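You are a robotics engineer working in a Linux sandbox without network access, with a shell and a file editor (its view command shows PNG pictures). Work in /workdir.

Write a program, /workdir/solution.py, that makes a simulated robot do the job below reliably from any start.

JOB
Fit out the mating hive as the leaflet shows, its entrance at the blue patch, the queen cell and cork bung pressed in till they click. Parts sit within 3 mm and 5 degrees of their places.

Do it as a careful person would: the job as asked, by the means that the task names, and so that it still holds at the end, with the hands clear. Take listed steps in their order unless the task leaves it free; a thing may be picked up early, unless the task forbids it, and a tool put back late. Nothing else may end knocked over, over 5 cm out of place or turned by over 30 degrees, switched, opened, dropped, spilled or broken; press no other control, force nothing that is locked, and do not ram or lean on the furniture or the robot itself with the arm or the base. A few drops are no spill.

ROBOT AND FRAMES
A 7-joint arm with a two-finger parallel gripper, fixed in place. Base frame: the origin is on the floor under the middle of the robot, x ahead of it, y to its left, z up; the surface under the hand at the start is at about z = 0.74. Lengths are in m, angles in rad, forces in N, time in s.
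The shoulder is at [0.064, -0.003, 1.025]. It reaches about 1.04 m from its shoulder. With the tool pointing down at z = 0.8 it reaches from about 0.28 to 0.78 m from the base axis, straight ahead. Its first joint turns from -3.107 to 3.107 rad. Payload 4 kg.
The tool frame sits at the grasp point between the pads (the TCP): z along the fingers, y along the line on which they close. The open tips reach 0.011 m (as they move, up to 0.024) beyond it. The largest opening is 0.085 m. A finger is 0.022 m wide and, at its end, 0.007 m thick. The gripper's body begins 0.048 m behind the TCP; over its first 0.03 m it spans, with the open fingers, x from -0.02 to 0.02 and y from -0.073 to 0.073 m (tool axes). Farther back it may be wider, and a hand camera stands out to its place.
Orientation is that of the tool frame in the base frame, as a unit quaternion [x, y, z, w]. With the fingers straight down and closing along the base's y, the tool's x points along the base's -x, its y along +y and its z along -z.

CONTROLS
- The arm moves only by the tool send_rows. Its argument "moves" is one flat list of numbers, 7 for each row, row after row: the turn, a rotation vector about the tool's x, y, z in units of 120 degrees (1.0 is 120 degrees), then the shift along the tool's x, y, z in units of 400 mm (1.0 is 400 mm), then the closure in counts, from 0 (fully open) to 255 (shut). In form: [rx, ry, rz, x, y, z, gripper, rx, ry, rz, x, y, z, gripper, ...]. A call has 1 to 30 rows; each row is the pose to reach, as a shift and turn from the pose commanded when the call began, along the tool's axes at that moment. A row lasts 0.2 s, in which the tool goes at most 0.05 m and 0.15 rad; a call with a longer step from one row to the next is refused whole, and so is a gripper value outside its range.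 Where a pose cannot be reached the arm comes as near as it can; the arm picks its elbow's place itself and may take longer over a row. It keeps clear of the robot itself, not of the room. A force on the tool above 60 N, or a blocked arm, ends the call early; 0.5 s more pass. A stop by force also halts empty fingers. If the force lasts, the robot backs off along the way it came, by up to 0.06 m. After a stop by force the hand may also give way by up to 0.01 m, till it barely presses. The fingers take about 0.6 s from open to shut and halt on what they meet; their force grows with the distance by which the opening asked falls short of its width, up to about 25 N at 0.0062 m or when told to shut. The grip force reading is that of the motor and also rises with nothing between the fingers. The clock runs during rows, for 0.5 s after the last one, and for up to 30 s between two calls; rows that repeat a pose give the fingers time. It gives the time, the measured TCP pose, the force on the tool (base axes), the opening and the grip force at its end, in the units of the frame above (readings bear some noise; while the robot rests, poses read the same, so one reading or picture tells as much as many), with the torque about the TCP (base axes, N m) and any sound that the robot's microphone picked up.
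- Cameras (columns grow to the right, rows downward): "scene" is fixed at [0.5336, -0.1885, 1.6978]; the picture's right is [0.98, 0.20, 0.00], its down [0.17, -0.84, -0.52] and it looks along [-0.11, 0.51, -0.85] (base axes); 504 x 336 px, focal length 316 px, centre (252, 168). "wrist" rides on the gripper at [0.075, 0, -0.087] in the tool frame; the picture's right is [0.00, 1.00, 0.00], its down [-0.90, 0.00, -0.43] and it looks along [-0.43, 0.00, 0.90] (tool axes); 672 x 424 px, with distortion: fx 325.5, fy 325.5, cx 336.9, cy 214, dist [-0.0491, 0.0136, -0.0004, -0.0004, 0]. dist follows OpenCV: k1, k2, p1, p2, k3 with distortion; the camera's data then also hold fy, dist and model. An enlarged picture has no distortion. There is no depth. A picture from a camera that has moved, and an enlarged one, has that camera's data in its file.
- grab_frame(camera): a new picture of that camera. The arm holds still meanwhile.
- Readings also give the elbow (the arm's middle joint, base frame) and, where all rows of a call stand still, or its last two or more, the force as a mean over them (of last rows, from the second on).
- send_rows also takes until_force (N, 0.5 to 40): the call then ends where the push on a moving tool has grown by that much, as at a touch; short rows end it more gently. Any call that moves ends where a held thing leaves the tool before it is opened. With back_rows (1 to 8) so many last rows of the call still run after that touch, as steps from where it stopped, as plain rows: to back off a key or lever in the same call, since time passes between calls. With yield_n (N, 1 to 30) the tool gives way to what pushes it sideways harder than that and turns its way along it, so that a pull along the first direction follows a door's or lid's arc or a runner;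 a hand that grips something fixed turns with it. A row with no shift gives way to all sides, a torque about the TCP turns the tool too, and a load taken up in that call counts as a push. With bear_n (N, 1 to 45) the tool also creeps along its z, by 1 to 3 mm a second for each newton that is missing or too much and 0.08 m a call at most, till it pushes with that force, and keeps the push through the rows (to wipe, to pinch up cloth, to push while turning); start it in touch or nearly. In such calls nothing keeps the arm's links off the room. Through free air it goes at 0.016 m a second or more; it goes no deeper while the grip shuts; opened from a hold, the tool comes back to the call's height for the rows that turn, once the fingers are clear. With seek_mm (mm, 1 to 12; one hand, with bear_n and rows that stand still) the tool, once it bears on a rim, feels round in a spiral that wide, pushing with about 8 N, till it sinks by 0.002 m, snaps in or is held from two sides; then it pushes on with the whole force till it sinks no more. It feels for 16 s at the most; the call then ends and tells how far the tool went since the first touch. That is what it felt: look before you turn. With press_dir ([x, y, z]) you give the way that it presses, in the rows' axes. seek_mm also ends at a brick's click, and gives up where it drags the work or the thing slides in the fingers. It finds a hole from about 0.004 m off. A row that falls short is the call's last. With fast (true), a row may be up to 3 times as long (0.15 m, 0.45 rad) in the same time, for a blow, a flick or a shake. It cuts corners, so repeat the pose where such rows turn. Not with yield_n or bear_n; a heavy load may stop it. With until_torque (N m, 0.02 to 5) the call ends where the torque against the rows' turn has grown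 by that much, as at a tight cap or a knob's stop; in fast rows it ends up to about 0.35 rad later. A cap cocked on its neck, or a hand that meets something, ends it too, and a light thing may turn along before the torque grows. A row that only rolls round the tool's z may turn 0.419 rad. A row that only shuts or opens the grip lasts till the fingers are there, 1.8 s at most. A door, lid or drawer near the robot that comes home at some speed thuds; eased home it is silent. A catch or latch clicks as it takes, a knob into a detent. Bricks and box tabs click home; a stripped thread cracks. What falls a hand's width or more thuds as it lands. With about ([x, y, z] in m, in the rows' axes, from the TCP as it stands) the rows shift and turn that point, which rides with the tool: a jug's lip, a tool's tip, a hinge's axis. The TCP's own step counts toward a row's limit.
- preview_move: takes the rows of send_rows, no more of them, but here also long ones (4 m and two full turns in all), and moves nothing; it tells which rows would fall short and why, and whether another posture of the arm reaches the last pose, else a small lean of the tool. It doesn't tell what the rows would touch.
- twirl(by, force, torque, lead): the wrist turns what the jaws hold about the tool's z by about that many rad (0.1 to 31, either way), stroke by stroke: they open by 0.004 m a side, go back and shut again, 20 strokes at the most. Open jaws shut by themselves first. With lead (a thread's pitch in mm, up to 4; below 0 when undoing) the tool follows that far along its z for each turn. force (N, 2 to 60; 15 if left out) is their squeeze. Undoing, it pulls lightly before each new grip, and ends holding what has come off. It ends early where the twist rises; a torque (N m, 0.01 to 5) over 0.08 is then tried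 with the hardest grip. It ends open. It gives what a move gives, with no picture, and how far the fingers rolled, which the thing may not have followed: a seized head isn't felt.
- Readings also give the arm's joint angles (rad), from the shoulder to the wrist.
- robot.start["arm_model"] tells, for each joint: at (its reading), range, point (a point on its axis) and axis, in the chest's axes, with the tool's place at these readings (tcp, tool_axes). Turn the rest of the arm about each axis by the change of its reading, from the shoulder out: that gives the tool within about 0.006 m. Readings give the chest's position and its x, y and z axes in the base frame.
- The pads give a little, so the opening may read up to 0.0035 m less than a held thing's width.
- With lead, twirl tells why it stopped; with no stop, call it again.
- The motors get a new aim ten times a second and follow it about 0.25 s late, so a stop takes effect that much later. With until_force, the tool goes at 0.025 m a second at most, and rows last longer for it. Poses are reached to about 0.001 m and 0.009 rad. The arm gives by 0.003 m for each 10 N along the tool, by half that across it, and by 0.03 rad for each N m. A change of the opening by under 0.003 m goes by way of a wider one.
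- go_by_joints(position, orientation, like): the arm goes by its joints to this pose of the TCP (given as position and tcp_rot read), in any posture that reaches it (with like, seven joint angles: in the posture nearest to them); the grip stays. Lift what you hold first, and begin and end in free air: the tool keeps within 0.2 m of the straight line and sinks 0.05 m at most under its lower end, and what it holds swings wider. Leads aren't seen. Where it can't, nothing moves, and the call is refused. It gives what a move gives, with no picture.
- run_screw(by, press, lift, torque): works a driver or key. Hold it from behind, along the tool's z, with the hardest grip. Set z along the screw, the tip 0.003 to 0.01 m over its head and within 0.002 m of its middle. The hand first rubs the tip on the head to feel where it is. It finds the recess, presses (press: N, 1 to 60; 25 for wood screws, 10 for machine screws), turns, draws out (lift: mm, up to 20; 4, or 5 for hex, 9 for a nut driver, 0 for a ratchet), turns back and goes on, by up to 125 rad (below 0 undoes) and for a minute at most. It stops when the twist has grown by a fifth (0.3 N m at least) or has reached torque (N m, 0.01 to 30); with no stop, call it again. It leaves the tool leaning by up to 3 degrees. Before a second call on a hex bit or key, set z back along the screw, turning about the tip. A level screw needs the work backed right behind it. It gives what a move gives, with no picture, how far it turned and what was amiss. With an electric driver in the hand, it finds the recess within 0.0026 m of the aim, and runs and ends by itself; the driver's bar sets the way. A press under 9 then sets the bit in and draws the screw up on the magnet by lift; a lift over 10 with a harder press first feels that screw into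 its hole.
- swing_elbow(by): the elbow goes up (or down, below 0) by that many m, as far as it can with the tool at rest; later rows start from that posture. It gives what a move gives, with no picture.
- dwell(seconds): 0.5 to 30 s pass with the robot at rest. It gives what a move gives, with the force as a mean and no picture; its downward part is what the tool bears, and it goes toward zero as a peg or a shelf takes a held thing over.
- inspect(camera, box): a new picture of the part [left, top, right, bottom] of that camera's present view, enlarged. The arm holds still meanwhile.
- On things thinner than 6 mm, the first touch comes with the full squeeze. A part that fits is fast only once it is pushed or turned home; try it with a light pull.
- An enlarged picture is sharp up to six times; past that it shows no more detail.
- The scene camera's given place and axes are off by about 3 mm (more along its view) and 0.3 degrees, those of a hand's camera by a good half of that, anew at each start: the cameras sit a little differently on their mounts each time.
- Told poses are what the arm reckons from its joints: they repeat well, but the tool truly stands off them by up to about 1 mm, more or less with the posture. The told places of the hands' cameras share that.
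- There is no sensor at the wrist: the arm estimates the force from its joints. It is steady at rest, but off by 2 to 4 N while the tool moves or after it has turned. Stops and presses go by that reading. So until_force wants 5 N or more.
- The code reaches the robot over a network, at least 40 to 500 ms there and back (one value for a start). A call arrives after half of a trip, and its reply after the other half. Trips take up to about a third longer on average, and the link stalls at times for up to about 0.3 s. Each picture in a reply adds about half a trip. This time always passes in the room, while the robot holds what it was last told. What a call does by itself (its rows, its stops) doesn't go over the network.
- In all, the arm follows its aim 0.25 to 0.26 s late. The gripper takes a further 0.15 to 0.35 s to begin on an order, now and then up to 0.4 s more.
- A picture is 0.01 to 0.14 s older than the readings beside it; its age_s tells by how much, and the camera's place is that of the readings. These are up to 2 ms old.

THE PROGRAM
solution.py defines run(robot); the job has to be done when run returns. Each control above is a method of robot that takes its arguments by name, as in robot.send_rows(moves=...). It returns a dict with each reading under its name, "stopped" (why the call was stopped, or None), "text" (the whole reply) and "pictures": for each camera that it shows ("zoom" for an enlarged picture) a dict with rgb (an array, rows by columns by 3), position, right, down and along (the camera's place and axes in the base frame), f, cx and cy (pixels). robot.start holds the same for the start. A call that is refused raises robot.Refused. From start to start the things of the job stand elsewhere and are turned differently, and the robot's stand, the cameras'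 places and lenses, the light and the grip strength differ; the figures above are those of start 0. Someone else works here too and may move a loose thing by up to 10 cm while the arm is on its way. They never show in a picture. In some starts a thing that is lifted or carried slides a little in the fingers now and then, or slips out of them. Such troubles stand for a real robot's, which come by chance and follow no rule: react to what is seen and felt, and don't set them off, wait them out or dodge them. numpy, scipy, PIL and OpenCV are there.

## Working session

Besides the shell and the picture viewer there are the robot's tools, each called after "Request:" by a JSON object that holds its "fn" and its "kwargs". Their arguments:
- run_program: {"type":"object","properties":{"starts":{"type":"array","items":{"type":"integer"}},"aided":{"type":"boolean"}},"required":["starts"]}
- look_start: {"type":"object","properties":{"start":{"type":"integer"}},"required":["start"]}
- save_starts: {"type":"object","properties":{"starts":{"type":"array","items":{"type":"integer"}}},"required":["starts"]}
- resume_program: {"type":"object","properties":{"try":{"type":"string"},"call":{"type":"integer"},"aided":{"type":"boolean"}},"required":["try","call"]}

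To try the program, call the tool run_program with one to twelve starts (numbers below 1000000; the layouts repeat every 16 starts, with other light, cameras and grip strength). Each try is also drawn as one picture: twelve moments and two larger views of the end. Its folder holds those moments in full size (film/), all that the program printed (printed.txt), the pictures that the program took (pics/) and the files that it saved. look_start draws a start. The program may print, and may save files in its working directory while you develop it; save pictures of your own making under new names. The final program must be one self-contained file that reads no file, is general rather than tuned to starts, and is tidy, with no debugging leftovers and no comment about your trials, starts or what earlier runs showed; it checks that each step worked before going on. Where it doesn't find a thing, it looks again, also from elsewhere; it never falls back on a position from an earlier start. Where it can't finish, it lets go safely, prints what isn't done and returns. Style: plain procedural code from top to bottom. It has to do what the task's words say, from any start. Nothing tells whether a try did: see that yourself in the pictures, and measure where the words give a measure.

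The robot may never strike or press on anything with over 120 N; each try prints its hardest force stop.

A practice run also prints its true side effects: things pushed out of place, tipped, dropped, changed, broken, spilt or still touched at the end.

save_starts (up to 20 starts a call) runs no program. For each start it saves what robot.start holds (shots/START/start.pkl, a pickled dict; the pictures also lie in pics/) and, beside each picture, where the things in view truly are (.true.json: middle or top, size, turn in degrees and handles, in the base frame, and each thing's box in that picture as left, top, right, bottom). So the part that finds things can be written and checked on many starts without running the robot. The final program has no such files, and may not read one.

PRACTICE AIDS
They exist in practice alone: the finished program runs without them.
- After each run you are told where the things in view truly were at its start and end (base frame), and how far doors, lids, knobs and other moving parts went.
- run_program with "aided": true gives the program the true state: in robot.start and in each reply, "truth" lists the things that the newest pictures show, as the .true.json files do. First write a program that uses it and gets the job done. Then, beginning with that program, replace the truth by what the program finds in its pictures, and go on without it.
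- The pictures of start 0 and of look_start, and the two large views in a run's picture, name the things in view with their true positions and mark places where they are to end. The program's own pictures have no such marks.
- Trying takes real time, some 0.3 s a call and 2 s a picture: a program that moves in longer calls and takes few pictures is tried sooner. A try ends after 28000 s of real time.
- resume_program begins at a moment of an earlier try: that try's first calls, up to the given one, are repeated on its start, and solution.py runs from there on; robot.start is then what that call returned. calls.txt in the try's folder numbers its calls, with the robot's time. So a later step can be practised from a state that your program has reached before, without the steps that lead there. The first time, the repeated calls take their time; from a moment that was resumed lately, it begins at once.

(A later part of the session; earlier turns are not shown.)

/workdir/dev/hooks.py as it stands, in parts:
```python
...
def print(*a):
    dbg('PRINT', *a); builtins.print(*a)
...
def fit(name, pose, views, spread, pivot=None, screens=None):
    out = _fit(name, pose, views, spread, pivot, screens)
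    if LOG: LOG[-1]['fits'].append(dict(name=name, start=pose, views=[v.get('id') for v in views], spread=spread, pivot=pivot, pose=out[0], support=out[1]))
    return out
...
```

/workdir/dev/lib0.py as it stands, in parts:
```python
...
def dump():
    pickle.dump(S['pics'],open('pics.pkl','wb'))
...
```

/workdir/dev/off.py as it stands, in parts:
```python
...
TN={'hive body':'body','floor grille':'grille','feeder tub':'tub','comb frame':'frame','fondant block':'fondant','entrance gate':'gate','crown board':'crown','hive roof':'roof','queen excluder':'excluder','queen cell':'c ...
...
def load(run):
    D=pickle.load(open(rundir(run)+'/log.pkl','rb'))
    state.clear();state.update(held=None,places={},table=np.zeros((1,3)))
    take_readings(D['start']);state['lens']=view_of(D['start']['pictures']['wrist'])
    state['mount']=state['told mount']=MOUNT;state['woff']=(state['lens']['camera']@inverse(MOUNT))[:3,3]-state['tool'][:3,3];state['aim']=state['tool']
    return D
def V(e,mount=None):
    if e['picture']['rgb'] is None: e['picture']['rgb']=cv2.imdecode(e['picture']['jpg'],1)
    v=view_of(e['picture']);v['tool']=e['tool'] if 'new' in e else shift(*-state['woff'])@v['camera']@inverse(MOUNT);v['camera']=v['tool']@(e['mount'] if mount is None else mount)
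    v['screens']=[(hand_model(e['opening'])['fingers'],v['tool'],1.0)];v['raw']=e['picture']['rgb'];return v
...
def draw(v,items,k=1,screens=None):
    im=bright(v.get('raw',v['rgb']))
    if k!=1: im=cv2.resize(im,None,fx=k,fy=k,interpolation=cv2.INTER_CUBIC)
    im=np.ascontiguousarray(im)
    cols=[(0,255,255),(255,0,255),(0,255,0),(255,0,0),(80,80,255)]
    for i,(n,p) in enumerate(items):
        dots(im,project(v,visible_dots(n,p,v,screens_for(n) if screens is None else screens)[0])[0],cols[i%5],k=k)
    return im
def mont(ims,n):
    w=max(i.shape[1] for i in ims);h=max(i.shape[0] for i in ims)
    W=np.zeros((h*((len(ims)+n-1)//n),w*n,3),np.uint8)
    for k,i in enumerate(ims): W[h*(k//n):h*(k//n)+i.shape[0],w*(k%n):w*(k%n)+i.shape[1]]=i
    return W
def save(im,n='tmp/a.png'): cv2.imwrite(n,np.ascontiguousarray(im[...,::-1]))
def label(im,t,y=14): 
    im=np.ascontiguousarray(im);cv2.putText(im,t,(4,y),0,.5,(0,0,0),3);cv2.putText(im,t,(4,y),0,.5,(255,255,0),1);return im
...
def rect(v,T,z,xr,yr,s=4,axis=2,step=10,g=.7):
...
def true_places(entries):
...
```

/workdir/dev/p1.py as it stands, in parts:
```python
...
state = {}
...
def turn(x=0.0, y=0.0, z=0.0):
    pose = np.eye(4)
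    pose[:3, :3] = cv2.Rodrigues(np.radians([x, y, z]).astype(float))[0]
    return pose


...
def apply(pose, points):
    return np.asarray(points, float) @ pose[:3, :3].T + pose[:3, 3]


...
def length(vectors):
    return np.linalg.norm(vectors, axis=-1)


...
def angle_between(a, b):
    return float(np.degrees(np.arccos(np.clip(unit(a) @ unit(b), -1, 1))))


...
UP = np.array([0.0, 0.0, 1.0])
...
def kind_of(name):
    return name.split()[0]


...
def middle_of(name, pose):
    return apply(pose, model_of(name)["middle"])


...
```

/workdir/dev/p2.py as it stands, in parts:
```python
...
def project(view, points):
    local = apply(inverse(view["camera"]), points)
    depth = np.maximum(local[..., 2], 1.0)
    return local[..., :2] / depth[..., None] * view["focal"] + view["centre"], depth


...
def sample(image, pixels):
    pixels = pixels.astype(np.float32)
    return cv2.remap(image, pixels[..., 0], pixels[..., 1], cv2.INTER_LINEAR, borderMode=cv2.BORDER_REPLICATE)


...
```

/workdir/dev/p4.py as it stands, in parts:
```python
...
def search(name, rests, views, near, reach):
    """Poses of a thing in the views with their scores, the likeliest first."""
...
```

```bash
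cd /workdir; cat dev/p6.py dev/hooks.py
```

```text
# ---------------------------------------------------------------- taking and putting

def above(pose, height):
    """The pose lifted by a height, or by as much of it as the arm reaches."""
    while height > 0 and posture(shift(z=height) @ pose) is None:
        height -= 5
    return shift(z=max(height, 0)) @ pose


def home_in(goal, heights):
    """Near a pose in steps, and learn on the way how far the arm stays off its aim there."""
    for height in heights:
        lag = state["aim"][:3, 3] - state["tool"][:3, 3]
        state["lag"] = 0.6 * state["lag"] + 0.4 * lag.clip(-1.2, 1.2)
        stopped = move(shift(*(state["lag"] + height * UP)) @ goal, stride=12.0, rest=1, until_force=10)
        if stopped:
            return stopped
    return None


def feel_round():
    """Bear lightly on a rim and feel round till the held part sinks in."""
    send([state["aim"]] * 2, bear_n=8, seek_mm=3, press_dir=(-state["aim"][2, :3]).tolist())
    state["aim"] = state["tool"]


def holding(plan):
    return abs(state["opening"] - plan["width"]) < min(3.5, plan["width"] / 2)


def find_again(name, pose):
    """Look for a part round where it was last known to be, then all over the table."""
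    dbg('FIND AGAIN', name, brief(pose))
    return hunt(name, middle_of(name, pose), 170) or hunt(name, state["places"]["floor"][:3, 3], 600)


def all_in_place():
    """Tell whether the loose parts near the hand are where they were, and find those again that are not."""
    view, places, calm = snap(), state["places"], True
    for name, pose in [(name, places[name]) for name in SEATS if name in places and name not in state["done"]]:
        near = length(apply(pose, skin_of(name))[:, :2] - view["tool"][:2, 3]).min() < 170
        if near and colour_share(name, pose, [view])[1] > 0.5:
            score, seen = relocate(name, pose, view, 120)
            dbg('  wide', name, round(score, 2), round(length(middle_of(name, seen) - middle_of(name, pose)), 1))
            if score < 0.3 or length(middle_of(name, seen) - middle_of(name, pose)) > 6:
                calm &= find_again(name, pose) and length(middle_of(name, places[name]) - middle_of(name, pose)) < 4
    return calm


def take(plan):
    """Pick a part up, and tell whether the fingers hold it."""
    name, pose = plan["name"], plan["source"]
    goal = pose @ plan["pose"]
    tips = apply(goal, hand_model(plan["opening"])["skin"])[:, 2].min()
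    over = corners_of(name, pose)[:, 2].max() - tips
    if not (travel(above(goal, max(over + 60, TABLE + 130 - tips)), 85) and all_in_place()):
        return False
    grip(plan["opening"])
    if not travel(shift(z=over + 14) @ goal):
        state["failures"].append(goal)
        return False
    score, seen = relocate(name, pose, snap(corners_of(name, pose), 20), 60)
    dbg(' seen', name, brief(inverse(pose) @ seen), round(score, 2), 'joints', np.degrees(state["joints"]).round())
    if score < SURE or length(middle_of(name, seen) - middle_of(name, pose)) > 5:
        move(above(goal, over + 100))
        if find_again(name, pose) and length(middle_of(name, state["places"][name]) - middle_of(name, pose)) < 4:
            state["failures"].append(goal)
        return False
    state["places"][name], goal = seen, seen @ plan["pose"]
    stopped = home_in(goal, [over + 8, over + 4]) or feel(shift(*state["lag"]) @ goal)
    dbg(' down', stopped, brief(inverse(goal) @ state["tool"]), state["force"])
    if not stopped or pose_gap(goal, state["tool"]) < 3:
        grip(plan["width"] - 3.5 if name == "cell" and plan["width"] > 30 else 0)
        dbg(' shut', state["opening"], state["reply"]["grip_force"], brief(inverse(goal) @ state["tool"]), state["force"])
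        if holding(plan):
            state["held"] = (name, inverse(plan["pose"]))
            del state["places"][name]
            way = seen[:3, 2] if seen[2, 2] > 0.99 else UP
            stopped = feel(shift(*(35 * way)) @ state["aim"], force=25, stride=5)
            dbg(' lifted', stopped, state["opening"], state["force"])
            return True
        grip(plan["opening"])
    state["failures"].append(goal)
    move(above(goal, over + 30))
    return False


def look_in_hand(view):
    """Measure how the part lies in the fingers; it may have slid there."""
    name, in_hand = state["held"]
    found = [(score - doubt, pose) for spread, doubt in (((2, 0.3, 2, 1, 3, 0.5), 0), ((5, 0.3, 6, 1, 5, 0.5), 0.04),
                                                         ((12, 0.3, 10, 1, 14, 0.5), 0.1))
             for score, pose in [weigh(name, view["tool"] @ in_hand, [view], spread, view["tool"] @ shift(z=15))]]
    score, pose = best_first(found)[0]
    dbg(' in hand', name, brief(inverse(view["tool"] @ in_hand) @ pose), [round(float(s), 2) for s, _ in found])
    if score > SURE:
        state["held"] = (name, inverse(view["tool"]) @ pose)


def look_at_work(name):
    """Measure the held part and its seat in one picture."""
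    base = SEATS[name][0]
    view = snap(np.concatenate([corners_of(name, state["tool"] @ state["held"][1]), corners_of(name, seat_of(name))]), 25)
    look_in_hand(view)
    view["screens"].append((model_of(name), view["tool"] @ state["held"][1], 1.0))
    pose, support, _ = fit(base, state["places"][base], [view], (1, 1, 0.3, 0.05, 0.05, 0.3))
    dbg(' base', base, brief(inverse(state["places"][base]) @ pose), round(support, 2), 'joints', np.degrees(state["joints"]).round())
    if support > SURE and name not in ("crown", "roof"):
        change = pose @ inverse(state["places"][base])
        for part in ("floor", *state["done"]):
            state["places"][part] = change @ state["places"][part]


def let_go(plan):
    """Open the fingers a little, note where the part is left, and draw the hand away."""
    name, in_hand = state["held"]
    move(shift(z=state["tool"][2, 3] - state["aim"][2, 3]) @ state["aim"])
    state["held"], state["places"][name] = None, state["tool"] @ in_hand
    grip(plan["width"] + (10 if hand_room(state["tool"], plan["width"] + 10, name) > 2 else 4))
    feel(shift(z=25) @ state["aim"], force=12, stride=5)
    move(above(state["aim"], 35))


def insert(plan):
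    """Carry the held part to its seat and ease it in.  Tells whether it went in, and leaves the fingers shut."""
    name, entry = plan["name"], SEATS[plan["name"]][2]
    way_round = inverse(seat_of(name)) @ plan["target"]

    def tool_at(x=0.0, y=0.0, z=0.0):
        return seat_of(name) @ shift(x, y, z) @ way_round @ inverse(state["held"][1])

    def is_in(height):
        return state["tool"][2, 3] < tool_at(z=height + 2.5)[2, 3] or name in ROUND and state["clicked"]

    for x, y in ((0, 0), (0, 0), (1.2, 0), (-1.2, 0), (0, 1.2), (0, -1.2)):
        for off_wall, height in ((-8, 115), (-8, entry + 14)) if name == "gate" else ((0, entry + 18),):
            if not (holding(plan) and travel(tool_at(0, off_wall, height))):
                return False
            look_at_work(name)
        height = putting_cost(name, tool_at(), plan["width"])[1].get("height", plan["height"])
        state["clicked"] = False
        stopped = not holding(plan) or home_in(tool_at(x, y), [entry + 10, entry + 7, entry + 4.5, entry + 2.5])
        for z, stride in ((max(entry - 8, height), 1.5), (height + 3, 4.0), (height or -12, 1.0)):
            if not stopped and tool_at(z=z)[2, 3] < state["aim"][2, 3]:
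                stopped = feel(shift(*state["lag"]) @ tool_at(x, y, z), stride=stride)
        dbg(' inserted', str(stopped)[:50], height, brief(inverse(tool_at()) @ state["tool"]), state["force"], state["clicked"])
        if not holding(plan):
            return False
        if not is_in(height):
            look_in_hand(snap(corners_of(name, state["tool"] @ state["held"][1]), 25))
        if not is_in(height):
            feel_round()
            dbg(' felt round', brief(inverse(tool_at()) @ state["tool"]), state["force"], state["clicked"])
        if is_in(height):
            return holding(plan)
        feel(tool_at(x, y, entry + 14), force=25)
    return False


def set_down(plan):
    """Carry the held part to its patch of the table and lower it till it rests there."""
    name = plan["name"]
    if not (holding(plan) and travel(shift(z=20) @ plan["target"] @ inverse(state["held"][1]))):
        return False
    look_in_hand(snap(corners_of(name, state["tool"] @ state["held"][1]), 25))
    goal = plan["target"] @ inverse(state["held"][1])
    if not feel(shift(z=4) @ goal):
        feel(shift(z=-4) @ goal, force=6, stride=1)
    dbg(' set down', brief(inverse(goal) @ state["tool"]), state["force"])
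    return holding(plan)


def sits_right(name):
    """Check in pictures, from a second side if need be, that the part sits in its seat."""
    seat, views = seat_of(name), []
    middle, front = middle_of(name, seat), -state["places"]["floor"][:3, 1]
    grip(85)
    for direction in (None, UP + 0.5 * front):
        if direction is None or look_over(middle, 250 + model_of(name)["size"] / 3, direction):
            views.append(snap(corners_of(name, seat), 20))
            spread = np.array([1, 1, 1, 0.5, 0.1 if kind_of(name) == "frame" else 0.5, 0.5])
            found = [(support - doubt, pose) for slack, doubt in ((1.5, 0), (5, 0.06))
                     for pose, support, _ in [fit(name, seat, views, slack * spread)]]
            support, pose = best_first(found)[0]
            share = colour_share(name, pose, views)
            dbg('SEATED', name, brief(inverse(seat) @ pose), [round(float(s), 2) for s, _ in found], share)
            if (support > SURE and length(middle_of(name, pose) - middle) < 3
                    and length(rotation_of(inverse(seat) @ pose)) < 4):
                state["places"][name] = blend(seat, pose, 0.5)
                return True
    return False


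def press_home(name):
    """Press on a plug with the shut fingers till it clicks."""
    plan = cheapest(name, pinch(shift(z=model_of(name)["high"][2]), 0, 0), [seat_of(name) @ spin for spin in spins_of(name)],
                    30, putting_cost, np.inf)
    goal = plan[1] @ pinch(shift(z=model_of(name)["high"][2]), 0, 0)["pose"]
    if travel(shift(z=25) @ goal, 0):
        feel(shift(z=-15) @ goal, force=30, stride=2)
        move(above(goal, 60))


def install(name):
    """Get a part into its seat, and tell whether it sits there."""
    places = state["places"]
    state["failures"] = []
    find_leaflet()
    for _ in range(12):
        if name not in places and not hunt(name, places["floor"][:3, 3], 600):
            return False
        plan = plan_for(name)
        dbg('PLAN', name, plan and {k: (brief(v) if np.ndim(v) else v) for k, v in plan.items()})
        if plan is None:
            return False
        if not take(plan):
            continue
        part = plan["name"]
        if insert(plan) if plan.get("seated") else set_down(plan):
            let_go(plan)
            if not plan.get("seated"):
                state["set aside"] += [part] if part != name else []
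                find_again(part, places[part])
                continue
            if sits_right(name):
                if name in ROUND and not state["clicked"]:
                    press_home(name)
                return True
            find_again(part, places[part])
        elif holding(plan):
            if not set_down(dict(plan, target=plan["source"])) and holding(plan):
                feel(shift(z=-200) @ state["aim"])
            let_go(plan)
            find_again(part, places[part])
        else:
            pose, state["held"] = state["tool"] @ state["held"][1], None
            dbg('LOST', part, brief(pose), 'hive', brief(inverse(places["floor"]) @ pose), 'from', brief(inverse(plan["source"]) @ pose))
            move(above(state["aim"], 60))
            find_again(part, pose)
    return False


def run(robot):
    state.clear()
    state.update({"robot": robot, "held": None, "mount": MOUNT, "lag": np.zeros(3), "done": [], "set aside": [],
                  "places": {"robot": shift(*SHOULDER[:2], TABLE)}, "table": np.zeros((1, 3))})
    take_readings(robot.start)
    state.update(aim=state["tool"], closure=255 * max(0.0, 1 - state["opening"] / 85),
                 lens=view_of(robot.start["pictures"]["wrist"]))
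    move(shift(z=max(0, 1100 - state["aim"][2, 3])) @ state["aim"], 45)
    go_by_joints(from_polar((polar(state["aim"])[0], 420, 1130, 0, 0, 0)))
    if find_floor():
        survey()
        for name in SEATS:
            if not install(name):
                break
            state["done"].append(name)
    move(above(state["aim"], 80))
    missing = [name for name in SEATS if name not in state["done"]]
    print("Not fitted: " + ", ".join(missing) if missing else "The hive is fitted out.")


# ---- development hooks
import pickle, builtins, traceback
LOG = []
TRUTH = {}
class Spy:
    def __init__(s, robot): s.r = robot; s.start = robot.start; s.Refused = robot.Refused; s.n = 0; s.last = None
    def __getattr__(s, k):
        def call(**kw):
            s.n += 1
            r = getattr(s.r, k)(**kw); s.last = r
            if 'clock' in r: TRUTH['clock'] = r['clock']
            if r.get('truth'): TRUTH['now'] = r['truth']
            extra = [l for l in r['text'].split('\n') if l.split(':')[0] not in ('clock','position','tcp_rot','wrist_force','torque','opening','grip_force','joint angles','elbow','chest position','chest axes',"joints allow a turn about the tool's z of")]
            extra = [l for l in extra if 'as much as was asked' not in l and 'mean' not in l[:40]]
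            if extra and k not in ('inspect', 'grab_frame'): dbg('   >>', k, extra)
            return r
        return call
def dbg(*a):
    with open('dev.txt', 'a') as f: builtins.print('[%s %.0fs p%d]' % (getattr(state.get('robot'), 'n', ''), TRUTH.get('clock', 0), len(LOG) - 1), *a, file=f)
def print(*a):
    dbg('PRINT', *a); builtins.print(*a)
_snap = snap
def snap(*a, **k):
    v = _snap(*a, **k); r = state['robot'].last
    import sys
    LOG.append(dict(new=1, n=state['robot'].n, picture=dict(r['pictures']['zoom'], rgb=None, jpg=cv2.imencode('.jpg', r['pictures']['zoom']['rgb'], [cv2.IMWRITE_JPEG_QUALITY, 98, cv2.IMWRITE_JPEG_SAMPLING_FACTOR, cv2.IMWRITE_JPEG_SAMPLING_FACTOR_444])[1]), clock=TRUTH.get('clock'), truth=r.get('truth'), tool=v['tool'], mount=state['mount'], opening=state['opening'],
                    places=dict(state['places']), held=state['held'], by=sys._getframe(1).f_code.co_name, fits=[]))
    v['id'] = len(LOG) - 1
    return v
_fit = fit
def fit(name, pose, views, spread, pivot=None, screens=None):
    out = _fit(name, pose, views, spread, pivot, screens)
    if LOG: LOG[-1]['fits'].append(dict(name=name, start=pose, views=[v.get('id') for v in views], spread=spread, pivot=pivot, pose=out[0], support=out[1]))
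    return out
def brief(T): return '%s %s' % (np.round(T[:3, 3], 1), np.round(rotation_of(T), 2))
_run = run
def run(robot):
    np.set_printoptions(suppress=True, precision=2, linewidth=200)
    try: _run(Spy(robot))
    except Exception: builtins.print(traceback.format_exc())
    finally:
        import resource; u = resource.getrusage(0); dbg('USAGE', u.ru_maxrss // 1024, 'MB', round(u.ru_utime), 's cpu')
        pickle.dump(dict(log=LOG, start=dict(robot.start), places=state.get('places'), mount=state.get('mount')), open('log.pkl', 'wb'))
```

```bash
cd /workdir; cat dev/off.py; cat tmp/inhand.py tmp/log.sh tmp/show.py tmp/final.py; nproc; free -g; ls runs | tail -30; du -sh runs
```

```text
"""offline helpers"""
import sys,pickle,numpy as np,cv2,time,os,glob
os.chdir('/workdir')
np.set_printoptions(suppress=True,precision=2,linewidth=200)
for _f in sorted(glob.glob('dev/p[0-9].py')): exec(compile(open(_f).read(),_f,'exec'))
TN={'hive body':'body','floor grille':'grille','feeder tub':'tub','comb frame':'frame','fondant block':'fondant','entrance gate':'gate','crown board':'crown','hive roof':'roof','queen excluder':'excluder','queen cell':'cell','cork bung':'bung','leaflet':'leaflet'}
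def rundir(run):
    if isinstance(run,int): return sorted(glob.glob('runs/%03d_*'%run))[0]
    return run if run.startswith('runs') else 'runs/'+run
def load(run):
    D=pickle.load(open(rundir(run)+'/log.pkl','rb'))
    state.clear();state.update(held=None,places={},table=np.zeros((1,3)))
    take_readings(D['start']);state['lens']=view_of(D['start']['pictures']['wrist'])
    state['mount']=state['told mount']=MOUNT;state['woff']=(state['lens']['camera']@inverse(MOUNT))[:3,3]-state['tool'][:3,3];state['aim']=state['tool']
    return D
def V(e,mount=None):
    if e['picture']['rgb'] is None: e['picture']['rgb']=cv2.imdecode(e['picture']['jpg'],1)
    v=view_of(e['picture']);v['tool']=e['tool'] if 'new' in e else shift(*-state['woff'])@v['camera']@inverse(MOUNT);v['camera']=v['tool']@(e['mount'] if mount is None else mount)
    v['screens']=[(hand_model(e['opening'])['fingers'],v['tool'],1.0)];v['raw']=e['picture']['rgb'];return v
def brief(T): return '%s %s'%(np.round(T[:3,3],2),np.round(rotation_of(T),2))
def bright(im,g=.75): return ((np.clip(im,0,255)/255.)**g*255).astype(np.uint8)
def dots(im,px,col=(0,255,255),r=10,k=1):
    for q in px:
        q=(q+.5)*k-.5
        if abs(q).max()<5000: cv2.circle(im,(int(q[0]*16),int(q[1]*16)),r,col,-1,cv2.LINE_AA,4)
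    return im
def draw(v,items,k=1,screens=None):
    im=bright(v.get('raw',v['rgb']))
    if k!=1: im=cv2.resize(im,None,fx=k,fy=k,interpolation=cv2.INTER_CUBIC)
    im=np.ascontiguousarray(im)
    cols=[(0,255,255),(255,0,255),(0,255,0),(255,0,0),(80,80,255)]
    for i,(n,p) in enumerate(items):
        dots(im,project(v,visible_dots(n,p,v,screens_for(n) if screens is None else screens)[0])[0],cols[i%5],k=k)
    return im
def mont(ims,n):
    w=max(i.shape[1] for i in ims);h=max(i.shape[0] for i in ims)
    W=np.zeros((h*((len(ims)+n-1)//n),w*n,3),np.uint8)
    for k,i in enumerate(ims): W[h*(k//n):h*(k//n)+i.shape[0],w*(k%n):w*(k%n)+i.shape[1]]=i
    return W
def save(im,n='tmp/a.png'): cv2.imwrite(n,np.ascontiguousarray(im[...,::-1]))
def label(im,t,y=14): 
    im=np.ascontiguousarray(im);cv2.putText(im,t,(4,y),0,.5,(0,0,0),3);cv2.putText(im,t,(4,y),0,.5,(255,255,0),1);return im
SURV=sorted(glob.glob('runs/009_*'))+sorted(glob.glob('runs/010_*'))
def rect(v,T,z,xr,yr,s=4,axis=2,step=10,g=.7):
    xs=np.arange(xr[0],xr[1],1/s);ys=np.arange(yr[1],yr[0],-1/s);X,Y=np.meshgrid(xs,ys)
    L=[X,Y];L.insert(axis,X*0+z)
    q=project(v,apply(T,np.stack(L,-1)))[0].astype(np.float32)
    im=bright(cv2.remap(v['raw'],q[...,0],q[...,1],cv2.INTER_CUBIC),g)
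    for x in range(int(np.ceil(xr[0]/step))*step,xr[1],step):
        cv2.putText(im,str(x),(int((x-xr[0])*s)-10,10),0,.35,(0,255,255))
        for y in range(int(np.ceil(yr[0]/step))*step,yr[1],step):
            cv2.circle(im,(int((x-xr[0])*s),int((yr[1]-y)*s)),1,(0,255,255),-1)
            cv2.putText(im,str(y),(0,int((yr[1]-y)*s)+3),0,.35,(0,255,255))
    return im
def true_pose(t):
    k=TN[t['name']];c=np.array(t['centre'])*1000
    if k=='body': return shift(*c)@turn(z=t['yaw'])@shift(0,5,-50)
    return shift(*c)@turn(z=t['yaw'])@turn(y=t.get('tilt',0) if k=='cell' else 0)@shift(0,0,-MODELS[k]['middle'][2])
def true_places(entries):
    T={};fr={}
    for e in entries:
        for t in e['truth'] or []:
            if t['name'] not in TN: continue
            if TN[t['name']]=='frame': fr[round(t['centre'][1]*100)]=true_pose(t)
            else: T[TN[t['name']]]=true_pose(t)
    for i,k in enumerate(sorted(fr,reverse=True)): T['frame %d'%(i+1)]=fr[k]
    return T
def edge_report(name,obs,edges,reach=2.0,axes=None):
    """obs = [(view,pose,screens)]; for each edge: 3D offset (model frame) of the strongest image edge"""
    for a,b in np.array(edges,float).reshape(-1,2,3):
        P0,W0=dotted([(a,b)],max(1.0,length(b-a)/20));A=[];r=[]
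        for v,T,scr in obs:
            P=apply(T,P0);W=W0@T[:3,:3].T;eye=v['camera'][:3,3]
            q,d=project(v,P);ok=in_frame(v,q,8)&~hidden(eye,P,[(model_of(name),T,-.4)]+v['screens']+scr)
            if ok.sum()<3: continue
            P,W,q,d=P[ok],W[ok],q[ok],d[ok];t=unit(project(v,P+.1*W)[0]-q);n=t[:,::-1]*[1,-1]
            sc=v['focal']/d.mean();Lp=max(reach*sc,2.5);s=np.arange(-Lp-1,Lp+1.01,.25)
            pr=sum(sample(v['rgb'],q[:,None]+n[:,None]*s[None,:,None]+t[:,None]*k) for k in(-3,-1.5,0,1.5,3))/5
            G=length(pr[:,6:]-pr[:,:-6]).mean(0);s=s[3:-3];j=G.argmax()
            if j in(0,len(s)-1) or G[j]<3: continue
            w=np.maximum(G-.7*G[j],0)*(abs(s-s[j])<2);o=(w*s).sum()/w.sum()
            J=np.array([((project(v,P+.1*T[:3,k])[0]-q)*n).sum(1).mean()*10 for k in range(3)])
            A.append(J/sc);r.append(o/sc)
        if not A: print(a,b,'unseen');continue
        A=np.array(A);r=np.array(r);w=np.ones(len(r))
        if axes is not None: A=A*axes
        for _ in range(8):
            x=np.linalg.solve(A.T@(A*w[:,None])+.01*np.eye(3),A.T@(w*r));w=1/(1+((A@x-r)/.25)**2)
        print(a,b,'n',len(r),'offset',x,'res %.2f'%np.median(abs(A@x-r)))
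"""inhand.py RUNS: estimated vs true middle of held part"""
exec(open('/workdir/dev/off.py').read())
import re
for run in sys.argv[2:]:
    D=load(run);L=D['log'];print(run)
    for i,e in enumerate(L):
        if not e['held'] or not re.search(sys.argv[1],e['held'][0]): continue
        n,H=e['held'];P=e['tool']@H
        ts=[np.array(t['centre'])*1000 for t in e['truth'] or [] if TN.get(t['name'])==kind_of(n)]
        F=[f for f in e['fits'] if f['name']==n]
        if not ts or not F: continue
        c=min(ts,key=lambda c:length(c-middle_of(n,P)))
        f=max(zip([f['support']-d for f,d in zip(F,(0,.04,.1))],range(3)));f=F[f[1]]
        mid=model_of(n)['middle']
        print('  %3d %-9s %-6s true'%(i,n,e['by'][:6]),(apply(inverse(P),c)-mid).round(1),'est',(apply(inverse(P)@f['pose'],mid)-mid).round(1),rotation_of(inverse(P)@f['pose']).round(1),'%.2f'%f['support'],'tilt',[t['tilt'] for t in e['truth'] if length(np.array(t['centre'])*1000-c)<.1][0])
#!/bin/bash
# log.sh RUN [regex]: compact dev log
sed 's/np.float64//g; s/stopped in row .*changed by/touch/' /workdir/runs/$1/dev.txt | grep -v -e " down None" -e " shut " -e "lifted None" | grep -E "${2:-.}" | cut -c1-${W:-170}
"""show.py RUN idx,idx,... [cols] [scale]: logged pictures with their fits"""
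exec(open('/workdir/dev/off.py').read())
run=sys.argv[1];run=int(run) if run.isdigit() else run
D=load(run);L=D['log'];ims=[]
k=float(sys.argv[4]) if len(sys.argv)>4 else 1
for i in sys.argv[2].split(','):
    e=L[int(i.rstrip('r'))];v=V(e);state['places']=e['places']
    items=[] if i.endswith('r') else list({f['name']:f['pose'] for f in e['fits']}.items())
    ims.append(label(draw(v,items,k=k),'%s %s '%(i,e['by'])+' '.join('%s %.2f'%(f['name'],f['support']) for f in e['fits'][-3:])))
save(mont(ims,int(sys.argv[3]) if len(sys.argv)>3 else 3))
"""final.py RUNS: last true place of each part against its seat (hive frame)"""
exec(open('/workdir/dev/off.py').read())
for run in sys.argv[1:]:
    D=load(run);L=D['log'];first=true_places(L[:24])
    h=first['frame 3'].copy();h=h@turn(z=180*(h[:3,0]@D['places']['floor'][:3,0]<0))@shift(-275,0,22)
    P={'floor':h};out=run[4:]+': '
    for n,(b,p,_) in SEATS.items():
        P[n]=P[b]@p;m=middle_of(n,P[n]);c=None
        for e in L[::-1]:
            ts=[t for t in e['truth'] or [] if TN.get(t['name'])==kind_of(n)]
            if kind_of(n)=='frame': ts=[t for t in ts if length(np.array(t['centre'])*1000-m)<16]
            if ts: c=ts[0];break
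        if c is None: out+=' %s ?'%n;continue
        d=(np.array(c['centre'])*1000-m)@h[:3,:3];y=(c['yaw']-heading(h[:3,0])+90)%180-90
        if length(d)>1.8 or c['tilt']>2 or n not in ROUND and abs(y)>2: out+=' %s%s y%.0f t%d'%(n,d.round(1),y,c['tilt'])
    print(out)
2
               total        used        free      shared  buff/cache   available
Mem:               3           0           3           0           0           3
Swap:              0           0           0
010_start25
010_start26
010_start27
010_start28
010_start29
010_start30
010_start31
011_start27
012_start27
013_start22
013_start27
014_start32
014_start34
015_start33
015_start35
015_start36
015_start37
015_start38
015_start39
015_start42
015_start47
016_start49
016_start51
016_start52
016_start53
016_start54
016_start55
016_start58
016_start63
017_start13
1.7G	runs
```

View /workdir/start0/pics/000_scene.png

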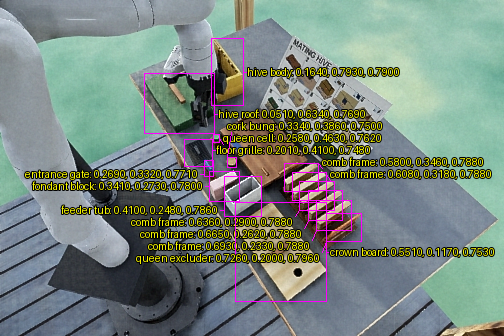

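```bash
cd /workdir; export OMP_NUM_THREADS=1 OPENBLAS_NUM_THREADS=1; cat > tmp/b1.py <<'E'
exec(open('/workdir/dev/off.py').read())
ims=[]
for run in sorted(glob.glob('runs/01[456]_*')):
    D=load(run);L=D['log']
    for i,e in enumerate(L):
        F=[f for f in e['fits'] if f['name']=='body']
        if e['by']=='confirm' and F:
            v=V(e);state['places']={}
            T=true_places([e]).get('body')
            if T is None: continue
            P,s,_=fit('body',T,[v],(3,3,1,.3,.3,1))
            Q,s2,_=fit('body',P@turn(z=180),[v],(3,3,1,.3,.3,1))
            out=[]
            for sx in (1,-1):
              for sy in (1,-1):
                pts=np.array([(sx*x,sy*59,96.5) for x in (66,99,82.5)])
                c=sample(v['rgb'],project(v,apply(P,pts))[0][None])[0]
                out.append(((c[:2,2].mean()+5)/(c[2,2]+5)).round(2))
            print(run[5:],i,'%.2f %.2f'%(s,s2),*out)
            if len(ims)<6: ims.append(rect(v,P,96.5,(-140,140),(-85,85),s=2,step=50))
            break
save(mont(ims,2))
E
python3 tmp/b1.py
```

```text
014_start32 11 0.70 0.68 1.04 1.13 0.16 0.09
014_start34 11 0.62 0.58 1.04 1.03 0.05 0.11Traceback (most recent call last):
  File "/workdir/tmp/b1.py", line 4, in <module>
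    D=load(run);L=D['log']
  File "<string>", line 11, in load
FileNotFoundError: [Errno 2] No such file or directory: 'runs/015_start33/log.pkl'
```

View /workdir/tmp/a.png

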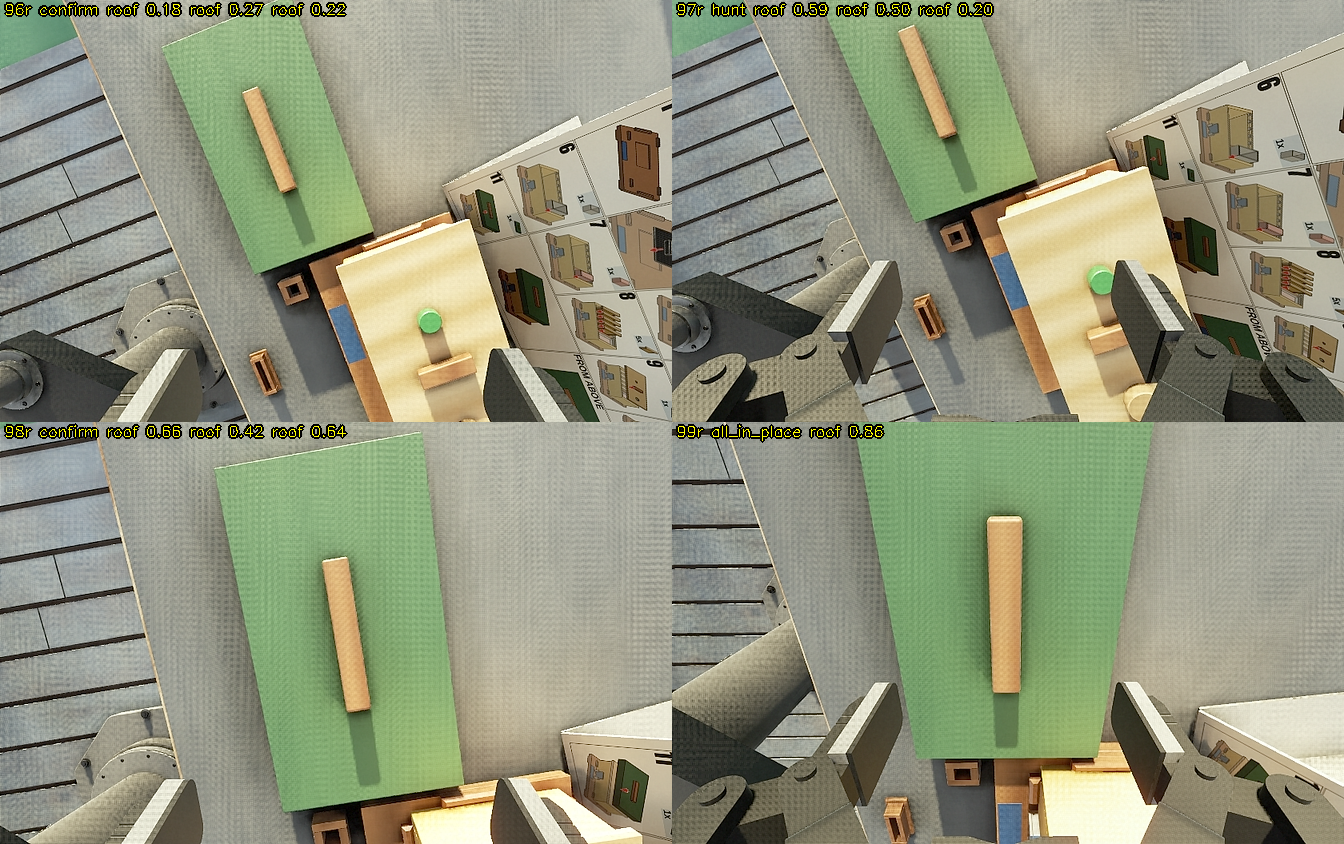

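```bash
cd /workdir; export OMP_NUM_THREADS=1 OPENBLAS_NUM_THREADS=1; sed -i "s#sorted(glob.glob('runs/01\[456\]_\*'))#[p[:-8] for p in sorted(glob.glob('runs/01[456]_*/log.pkl'))]#" tmp/b1.py; python3 tmp/b1.py
```

```text
014_start32 11 0.70 0.68 1.04 1.13 0.16 0.09
014_start34 11 0.62 0.58 1.04 1.03 0.05 0.11
015_start39 11 0.62 0.57 1.12 1.07 0.22 0.07
016_start49 11 0.63 0.58 1.0 1.09 0.07 0.14
016_start51 11 0.68 0.63 1.0 1.08 0.13 0.18
016_start52 11 0.66 0.64 1.03 1.09 0.11 0.29
016_start53 11 0.63 0.59 0.95 1.03 0.09 0.23
016_start54 11 0.66 0.62 1.0 1.04 0.08 0.14
016_start55 11 0.57 0.54 1.07 1.02 0.31 0.07
016_start58 11 0.60 0.56 0.99 1.1 0.13 0.09
016_start63 11 0.62 0.57 1.02 1.18 0.1 0.1
```

View /workdir/tmp/a.png

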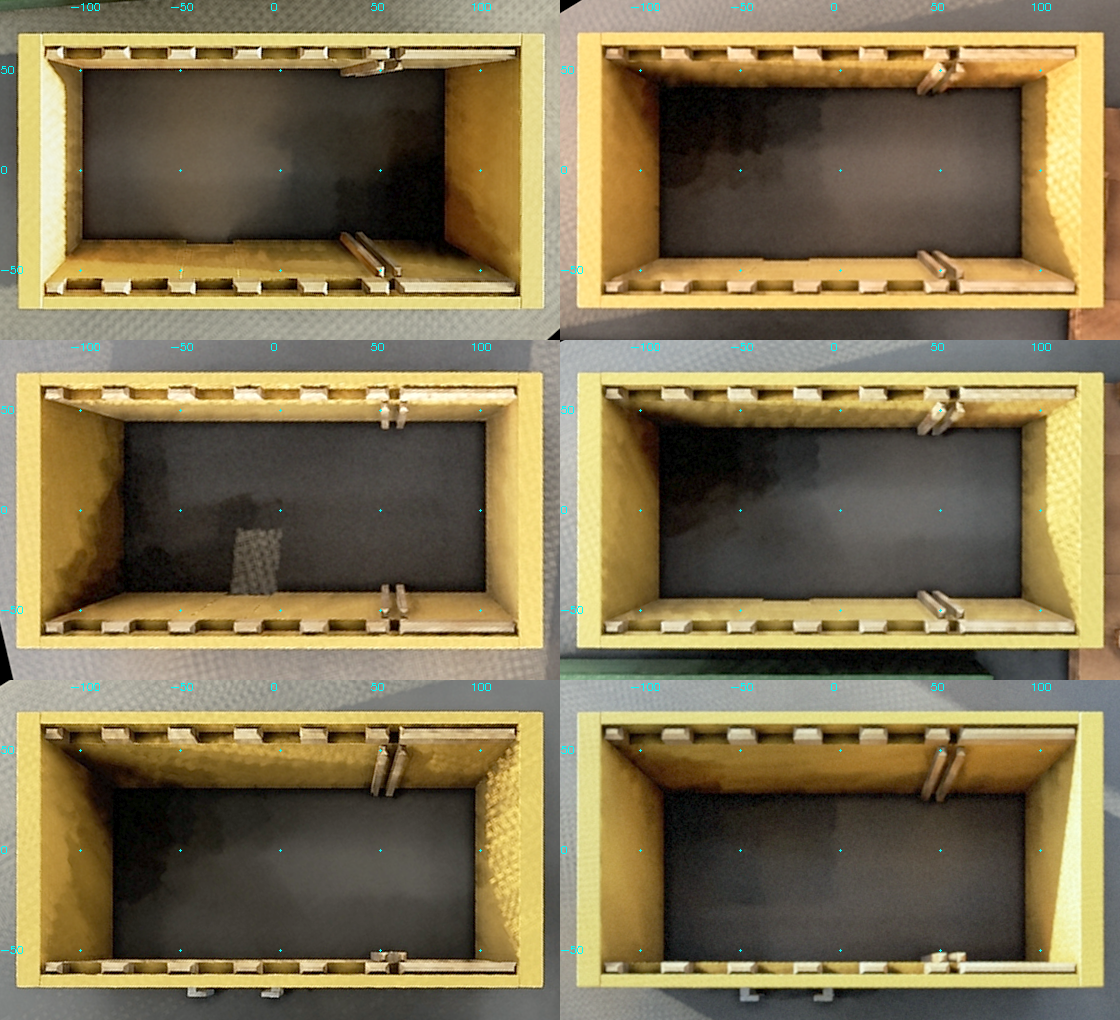

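```bash
cd /workdir; export OMP_NUM_THREADS=1 OPENBLAS_NUM_THREADS=1; cat > tmp/coll.py <<'E'
"""collect in-hand and hover entries into tmp/ih.pkl"""
exec(open('/workdir/dev/off.py').read())
out=[]
for run in [p[:-8] for p in sorted(glob.glob(sys.argv[1]+'/log.pkl'))]:
    D=load(run);L=D['log']
    for i,e in enumerate(L):
        if e['by'] in('look_at_work','take','sits_right','insert','set_down'):
            if e['picture']['rgb'] is not None:
                e['picture']['jpg']=cv2.imencode('.jpg',e['picture']['rgb'],[cv2.IMWRITE_JPEG_QUALITY,98,cv2.IMWRITE_JPEG_SAMPLING_FACTOR,cv2.IMWRITE_JPEG_SAMPLING_FACTOR_444])[1];e['picture']['rgb']=None
            out.append(dict(e,run=run[5:],i=i))
pickle.dump(out,open('tmp/ih.pkl','wb'));print(len(out))
E
python3 tmp/coll.py 'runs/01[456]_*'; ls -la tmp/ih.pkl; cat > tmp/v1.py <<'E'
exec(open('/workdir/dev/off.py').read())
load('016_start49');E=pickle.load(open('tmp/ih.pkl','rb'))
import re
S=[e for e in E if e['by']==sys.argv[1] and e['fits'] and re.search(sys.argv[2],e['fits'][0]['name'])]
print(len(S));ims=[]
for k in eval(sys.argv[3]):
    e=S[k];v=V(e);state['places']=e['places']
    ims.append(label(draw(v,[(e['fits'][0]['name'],e['fits'][0]['pose'])] if len(sys.argv)>4 else []),'%d %s %d'%(k,e['run'],e['i'])))
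save(mont(ims,2))
E
python3 tmp/v1.py look_at_work excluder '[0,1,3,5]'
```

```text
436
-rw-r--r-- 1 agent agent 74720304 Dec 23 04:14 tmp/ih.pkl
14
```

View /workdir/tmp/a.png

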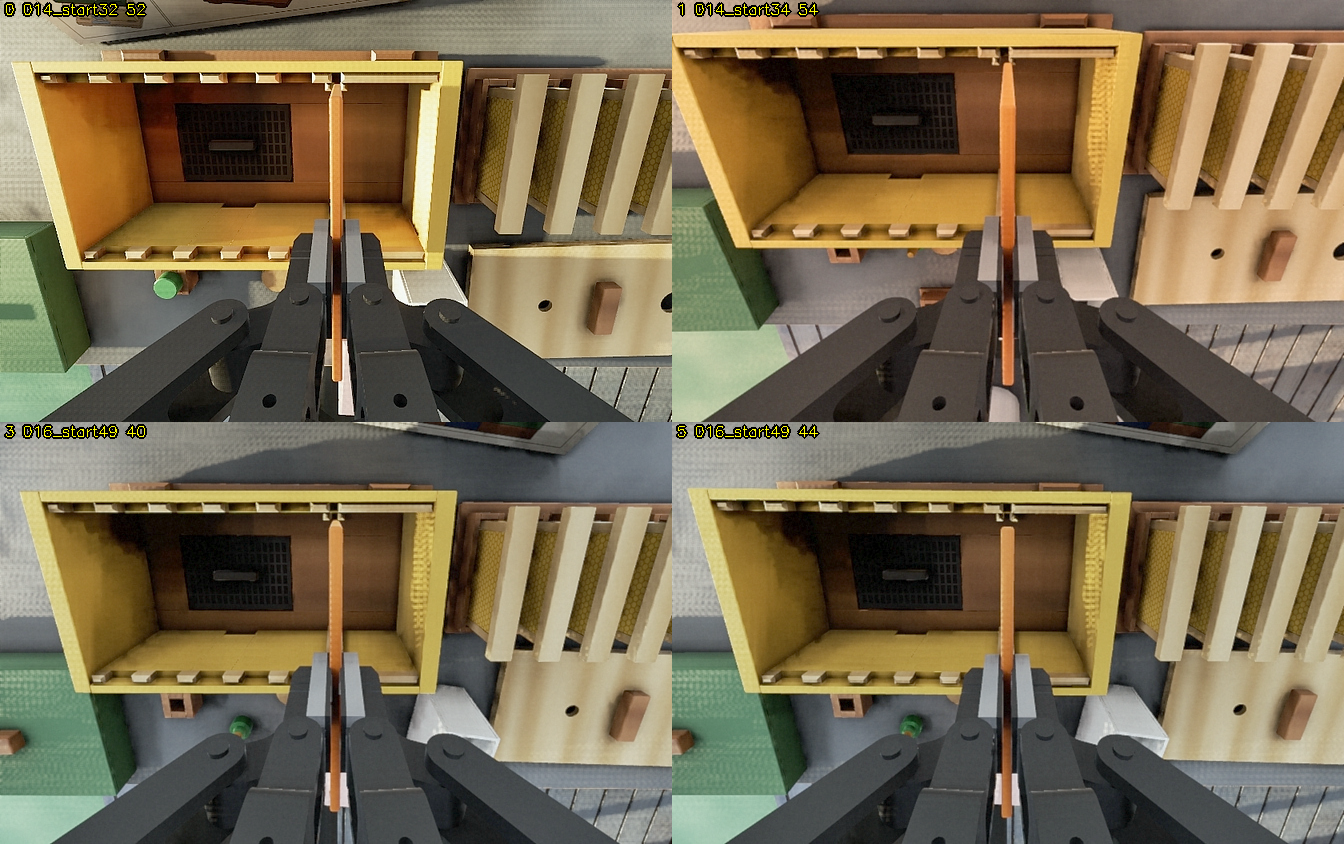

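```bash
cd /workdir; export OMP_NUM_THREADS=1 OPENBLAS_NUM_THREADS=1; cat > tmp/sl.py <<'E'
exec(open('/workdir/dev/off.py').read())
load('016_start49');E=pickle.load(open('tmp/ih.pkl','rb'))
last=None
for e in E:
    if e['by']=='take' and e['fits']:
        n=e['fits'][0]['name'];P=e['fits'][0]['pose']
        ts=[t for t in e['truth'] or [] if TN.get(t['name'])==kind_of(n)]
        if ts:
            t=min(ts,key=lambda t:length(np.array(t['centre'])*1000-middle_of(n,P)));last=(n,np.array(t['centre'])*1000-middle_of(n,P))
    elif e['held'] and last and last[0]==e['held'][0]:
        n,H=e['held'];P=e['tool']@H
        ts=[t for t in e['truth'] or [] if TN.get(t['name'])==kind_of(n)]
        if ts:
            t=min(ts,key=lambda t:length(np.array(t['centre'])*1000-middle_of(n,P)));d=np.array(t['centre'])*1000-middle_of(n,P)
            if length(d-last[1])>1.9 or t['tilt']>1.5: print(e['run'],e['i'],n,'at take',last[1].round(1),'base',d.round(1),'tool',(d@e['tool'][:3,:3]).round(1),'tilt',t['tilt'],round(angle_between(P[:3,2],UP),1),'lean',round(angle_between(e['tool'][:3,2],-UP)))
        last=None
E
python3 tmp/sl.py
```

```text
014_start32 42 body at take [ 0.9 -0.4 -0. ] base [ -3.1   3.3 -11.1] tool [-4.6 -0.2 11. ] tilt 9 0.4 lean 0
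014_start32 46 gate at take [ 0.2 -0.7 -0.3] base [ 0.2 -0.  -2.2] tool [-0.5  0.2  2.1] tilt 0 0.1 lean 16
014_start32 52 excluder at take [-0.3 -0.8 -0.2] base [-0.1 -0.2 -4. ] tool [-0.8  0.1  4. ] tilt 1 0.3 lean 8
014_start32 60 fondant at take [-0.1 -0.1  0.2] base [ 1.  -0.3 -3.3] tool [0.5 0.9 3.3] tilt 0 0.3 lean 0
014_start32 92 bung at take [-0.4 -0.1 -0.5] base [-0.1 -1.3 -0.3] tool [-1.   0.8  0.3] tilt 3 0.2 lean 0
014_start34 90 cell at take [ 0.1 -0.3 -0.4] base [-1.   1.  -0.6] tool [-0.6 -0.1  1.4] tilt 90 90.0 lean 42
014_start34 94 cell at take [ 0.2  0.3 -0.3] base [-0.9  0.2 -0.5] tool [-0.8  0.4  0.5] tilt 90 90.1 lean 0
016_start49 38 excluder at take [ 0.6 -0.9 -0.9] base [-0.5 -0.2 -6.5] tool [-1.4 -0.3  6.4] tilt 0 0.1 lean 8
016_start51 84 cell at take [-0.9  1.1 -0.4] base [ 0.3  0.6 -0.4] tool [0.7 0.2 0. ] tilt 90 89.9 lean 34
016_start55 27 body at take [-8.6  5.5  1.7] base [ 6.2  7.9 -4.6] tool [ -1.8 -10.    4.4] tilt 3 0.2 lean 8
016_start58 27 body at take [-0.4  0.8 -0.1] base [-0.4 -1.3  0.1] tool [ 1.3  0.4 -0.2] tilt 1 0.2 lean 0
016_start58 37 gate at take [ 0.2 -0.2 -0.6] base [-1.1 -0.6 -3.4] tool [ 1.9 -0.6  2.9] tilt 1 0.1 lean 16
016_start63 80 cell at take [ 0.1 -0.  -0.2] base [ 0.4 -0.  -0.3] tool [-0.  -0.4  0.3] tilt 90 90.3 lean 15
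```

```bash
cd /workdir; export OMP_NUM_THREADS=1 OPENBLAS_NUM_THREADS=1; python3 tmp/v1.py look_at_work frame '[0,6,12,20]' d; cat tmp/crop.py
```

```text
31
exec(open('/workdir/dev/off.py').read())
def crop(v,P,w=60,h=45,k=6,items=()):
    q=project(v,P)[0];im=draw(v,items,k=k,screens=[])
    return cv2.getRectSubPix(im,(w*k,h*k),(float((q[0]+.5)*k),float((q[1]+.5)*k)))
```

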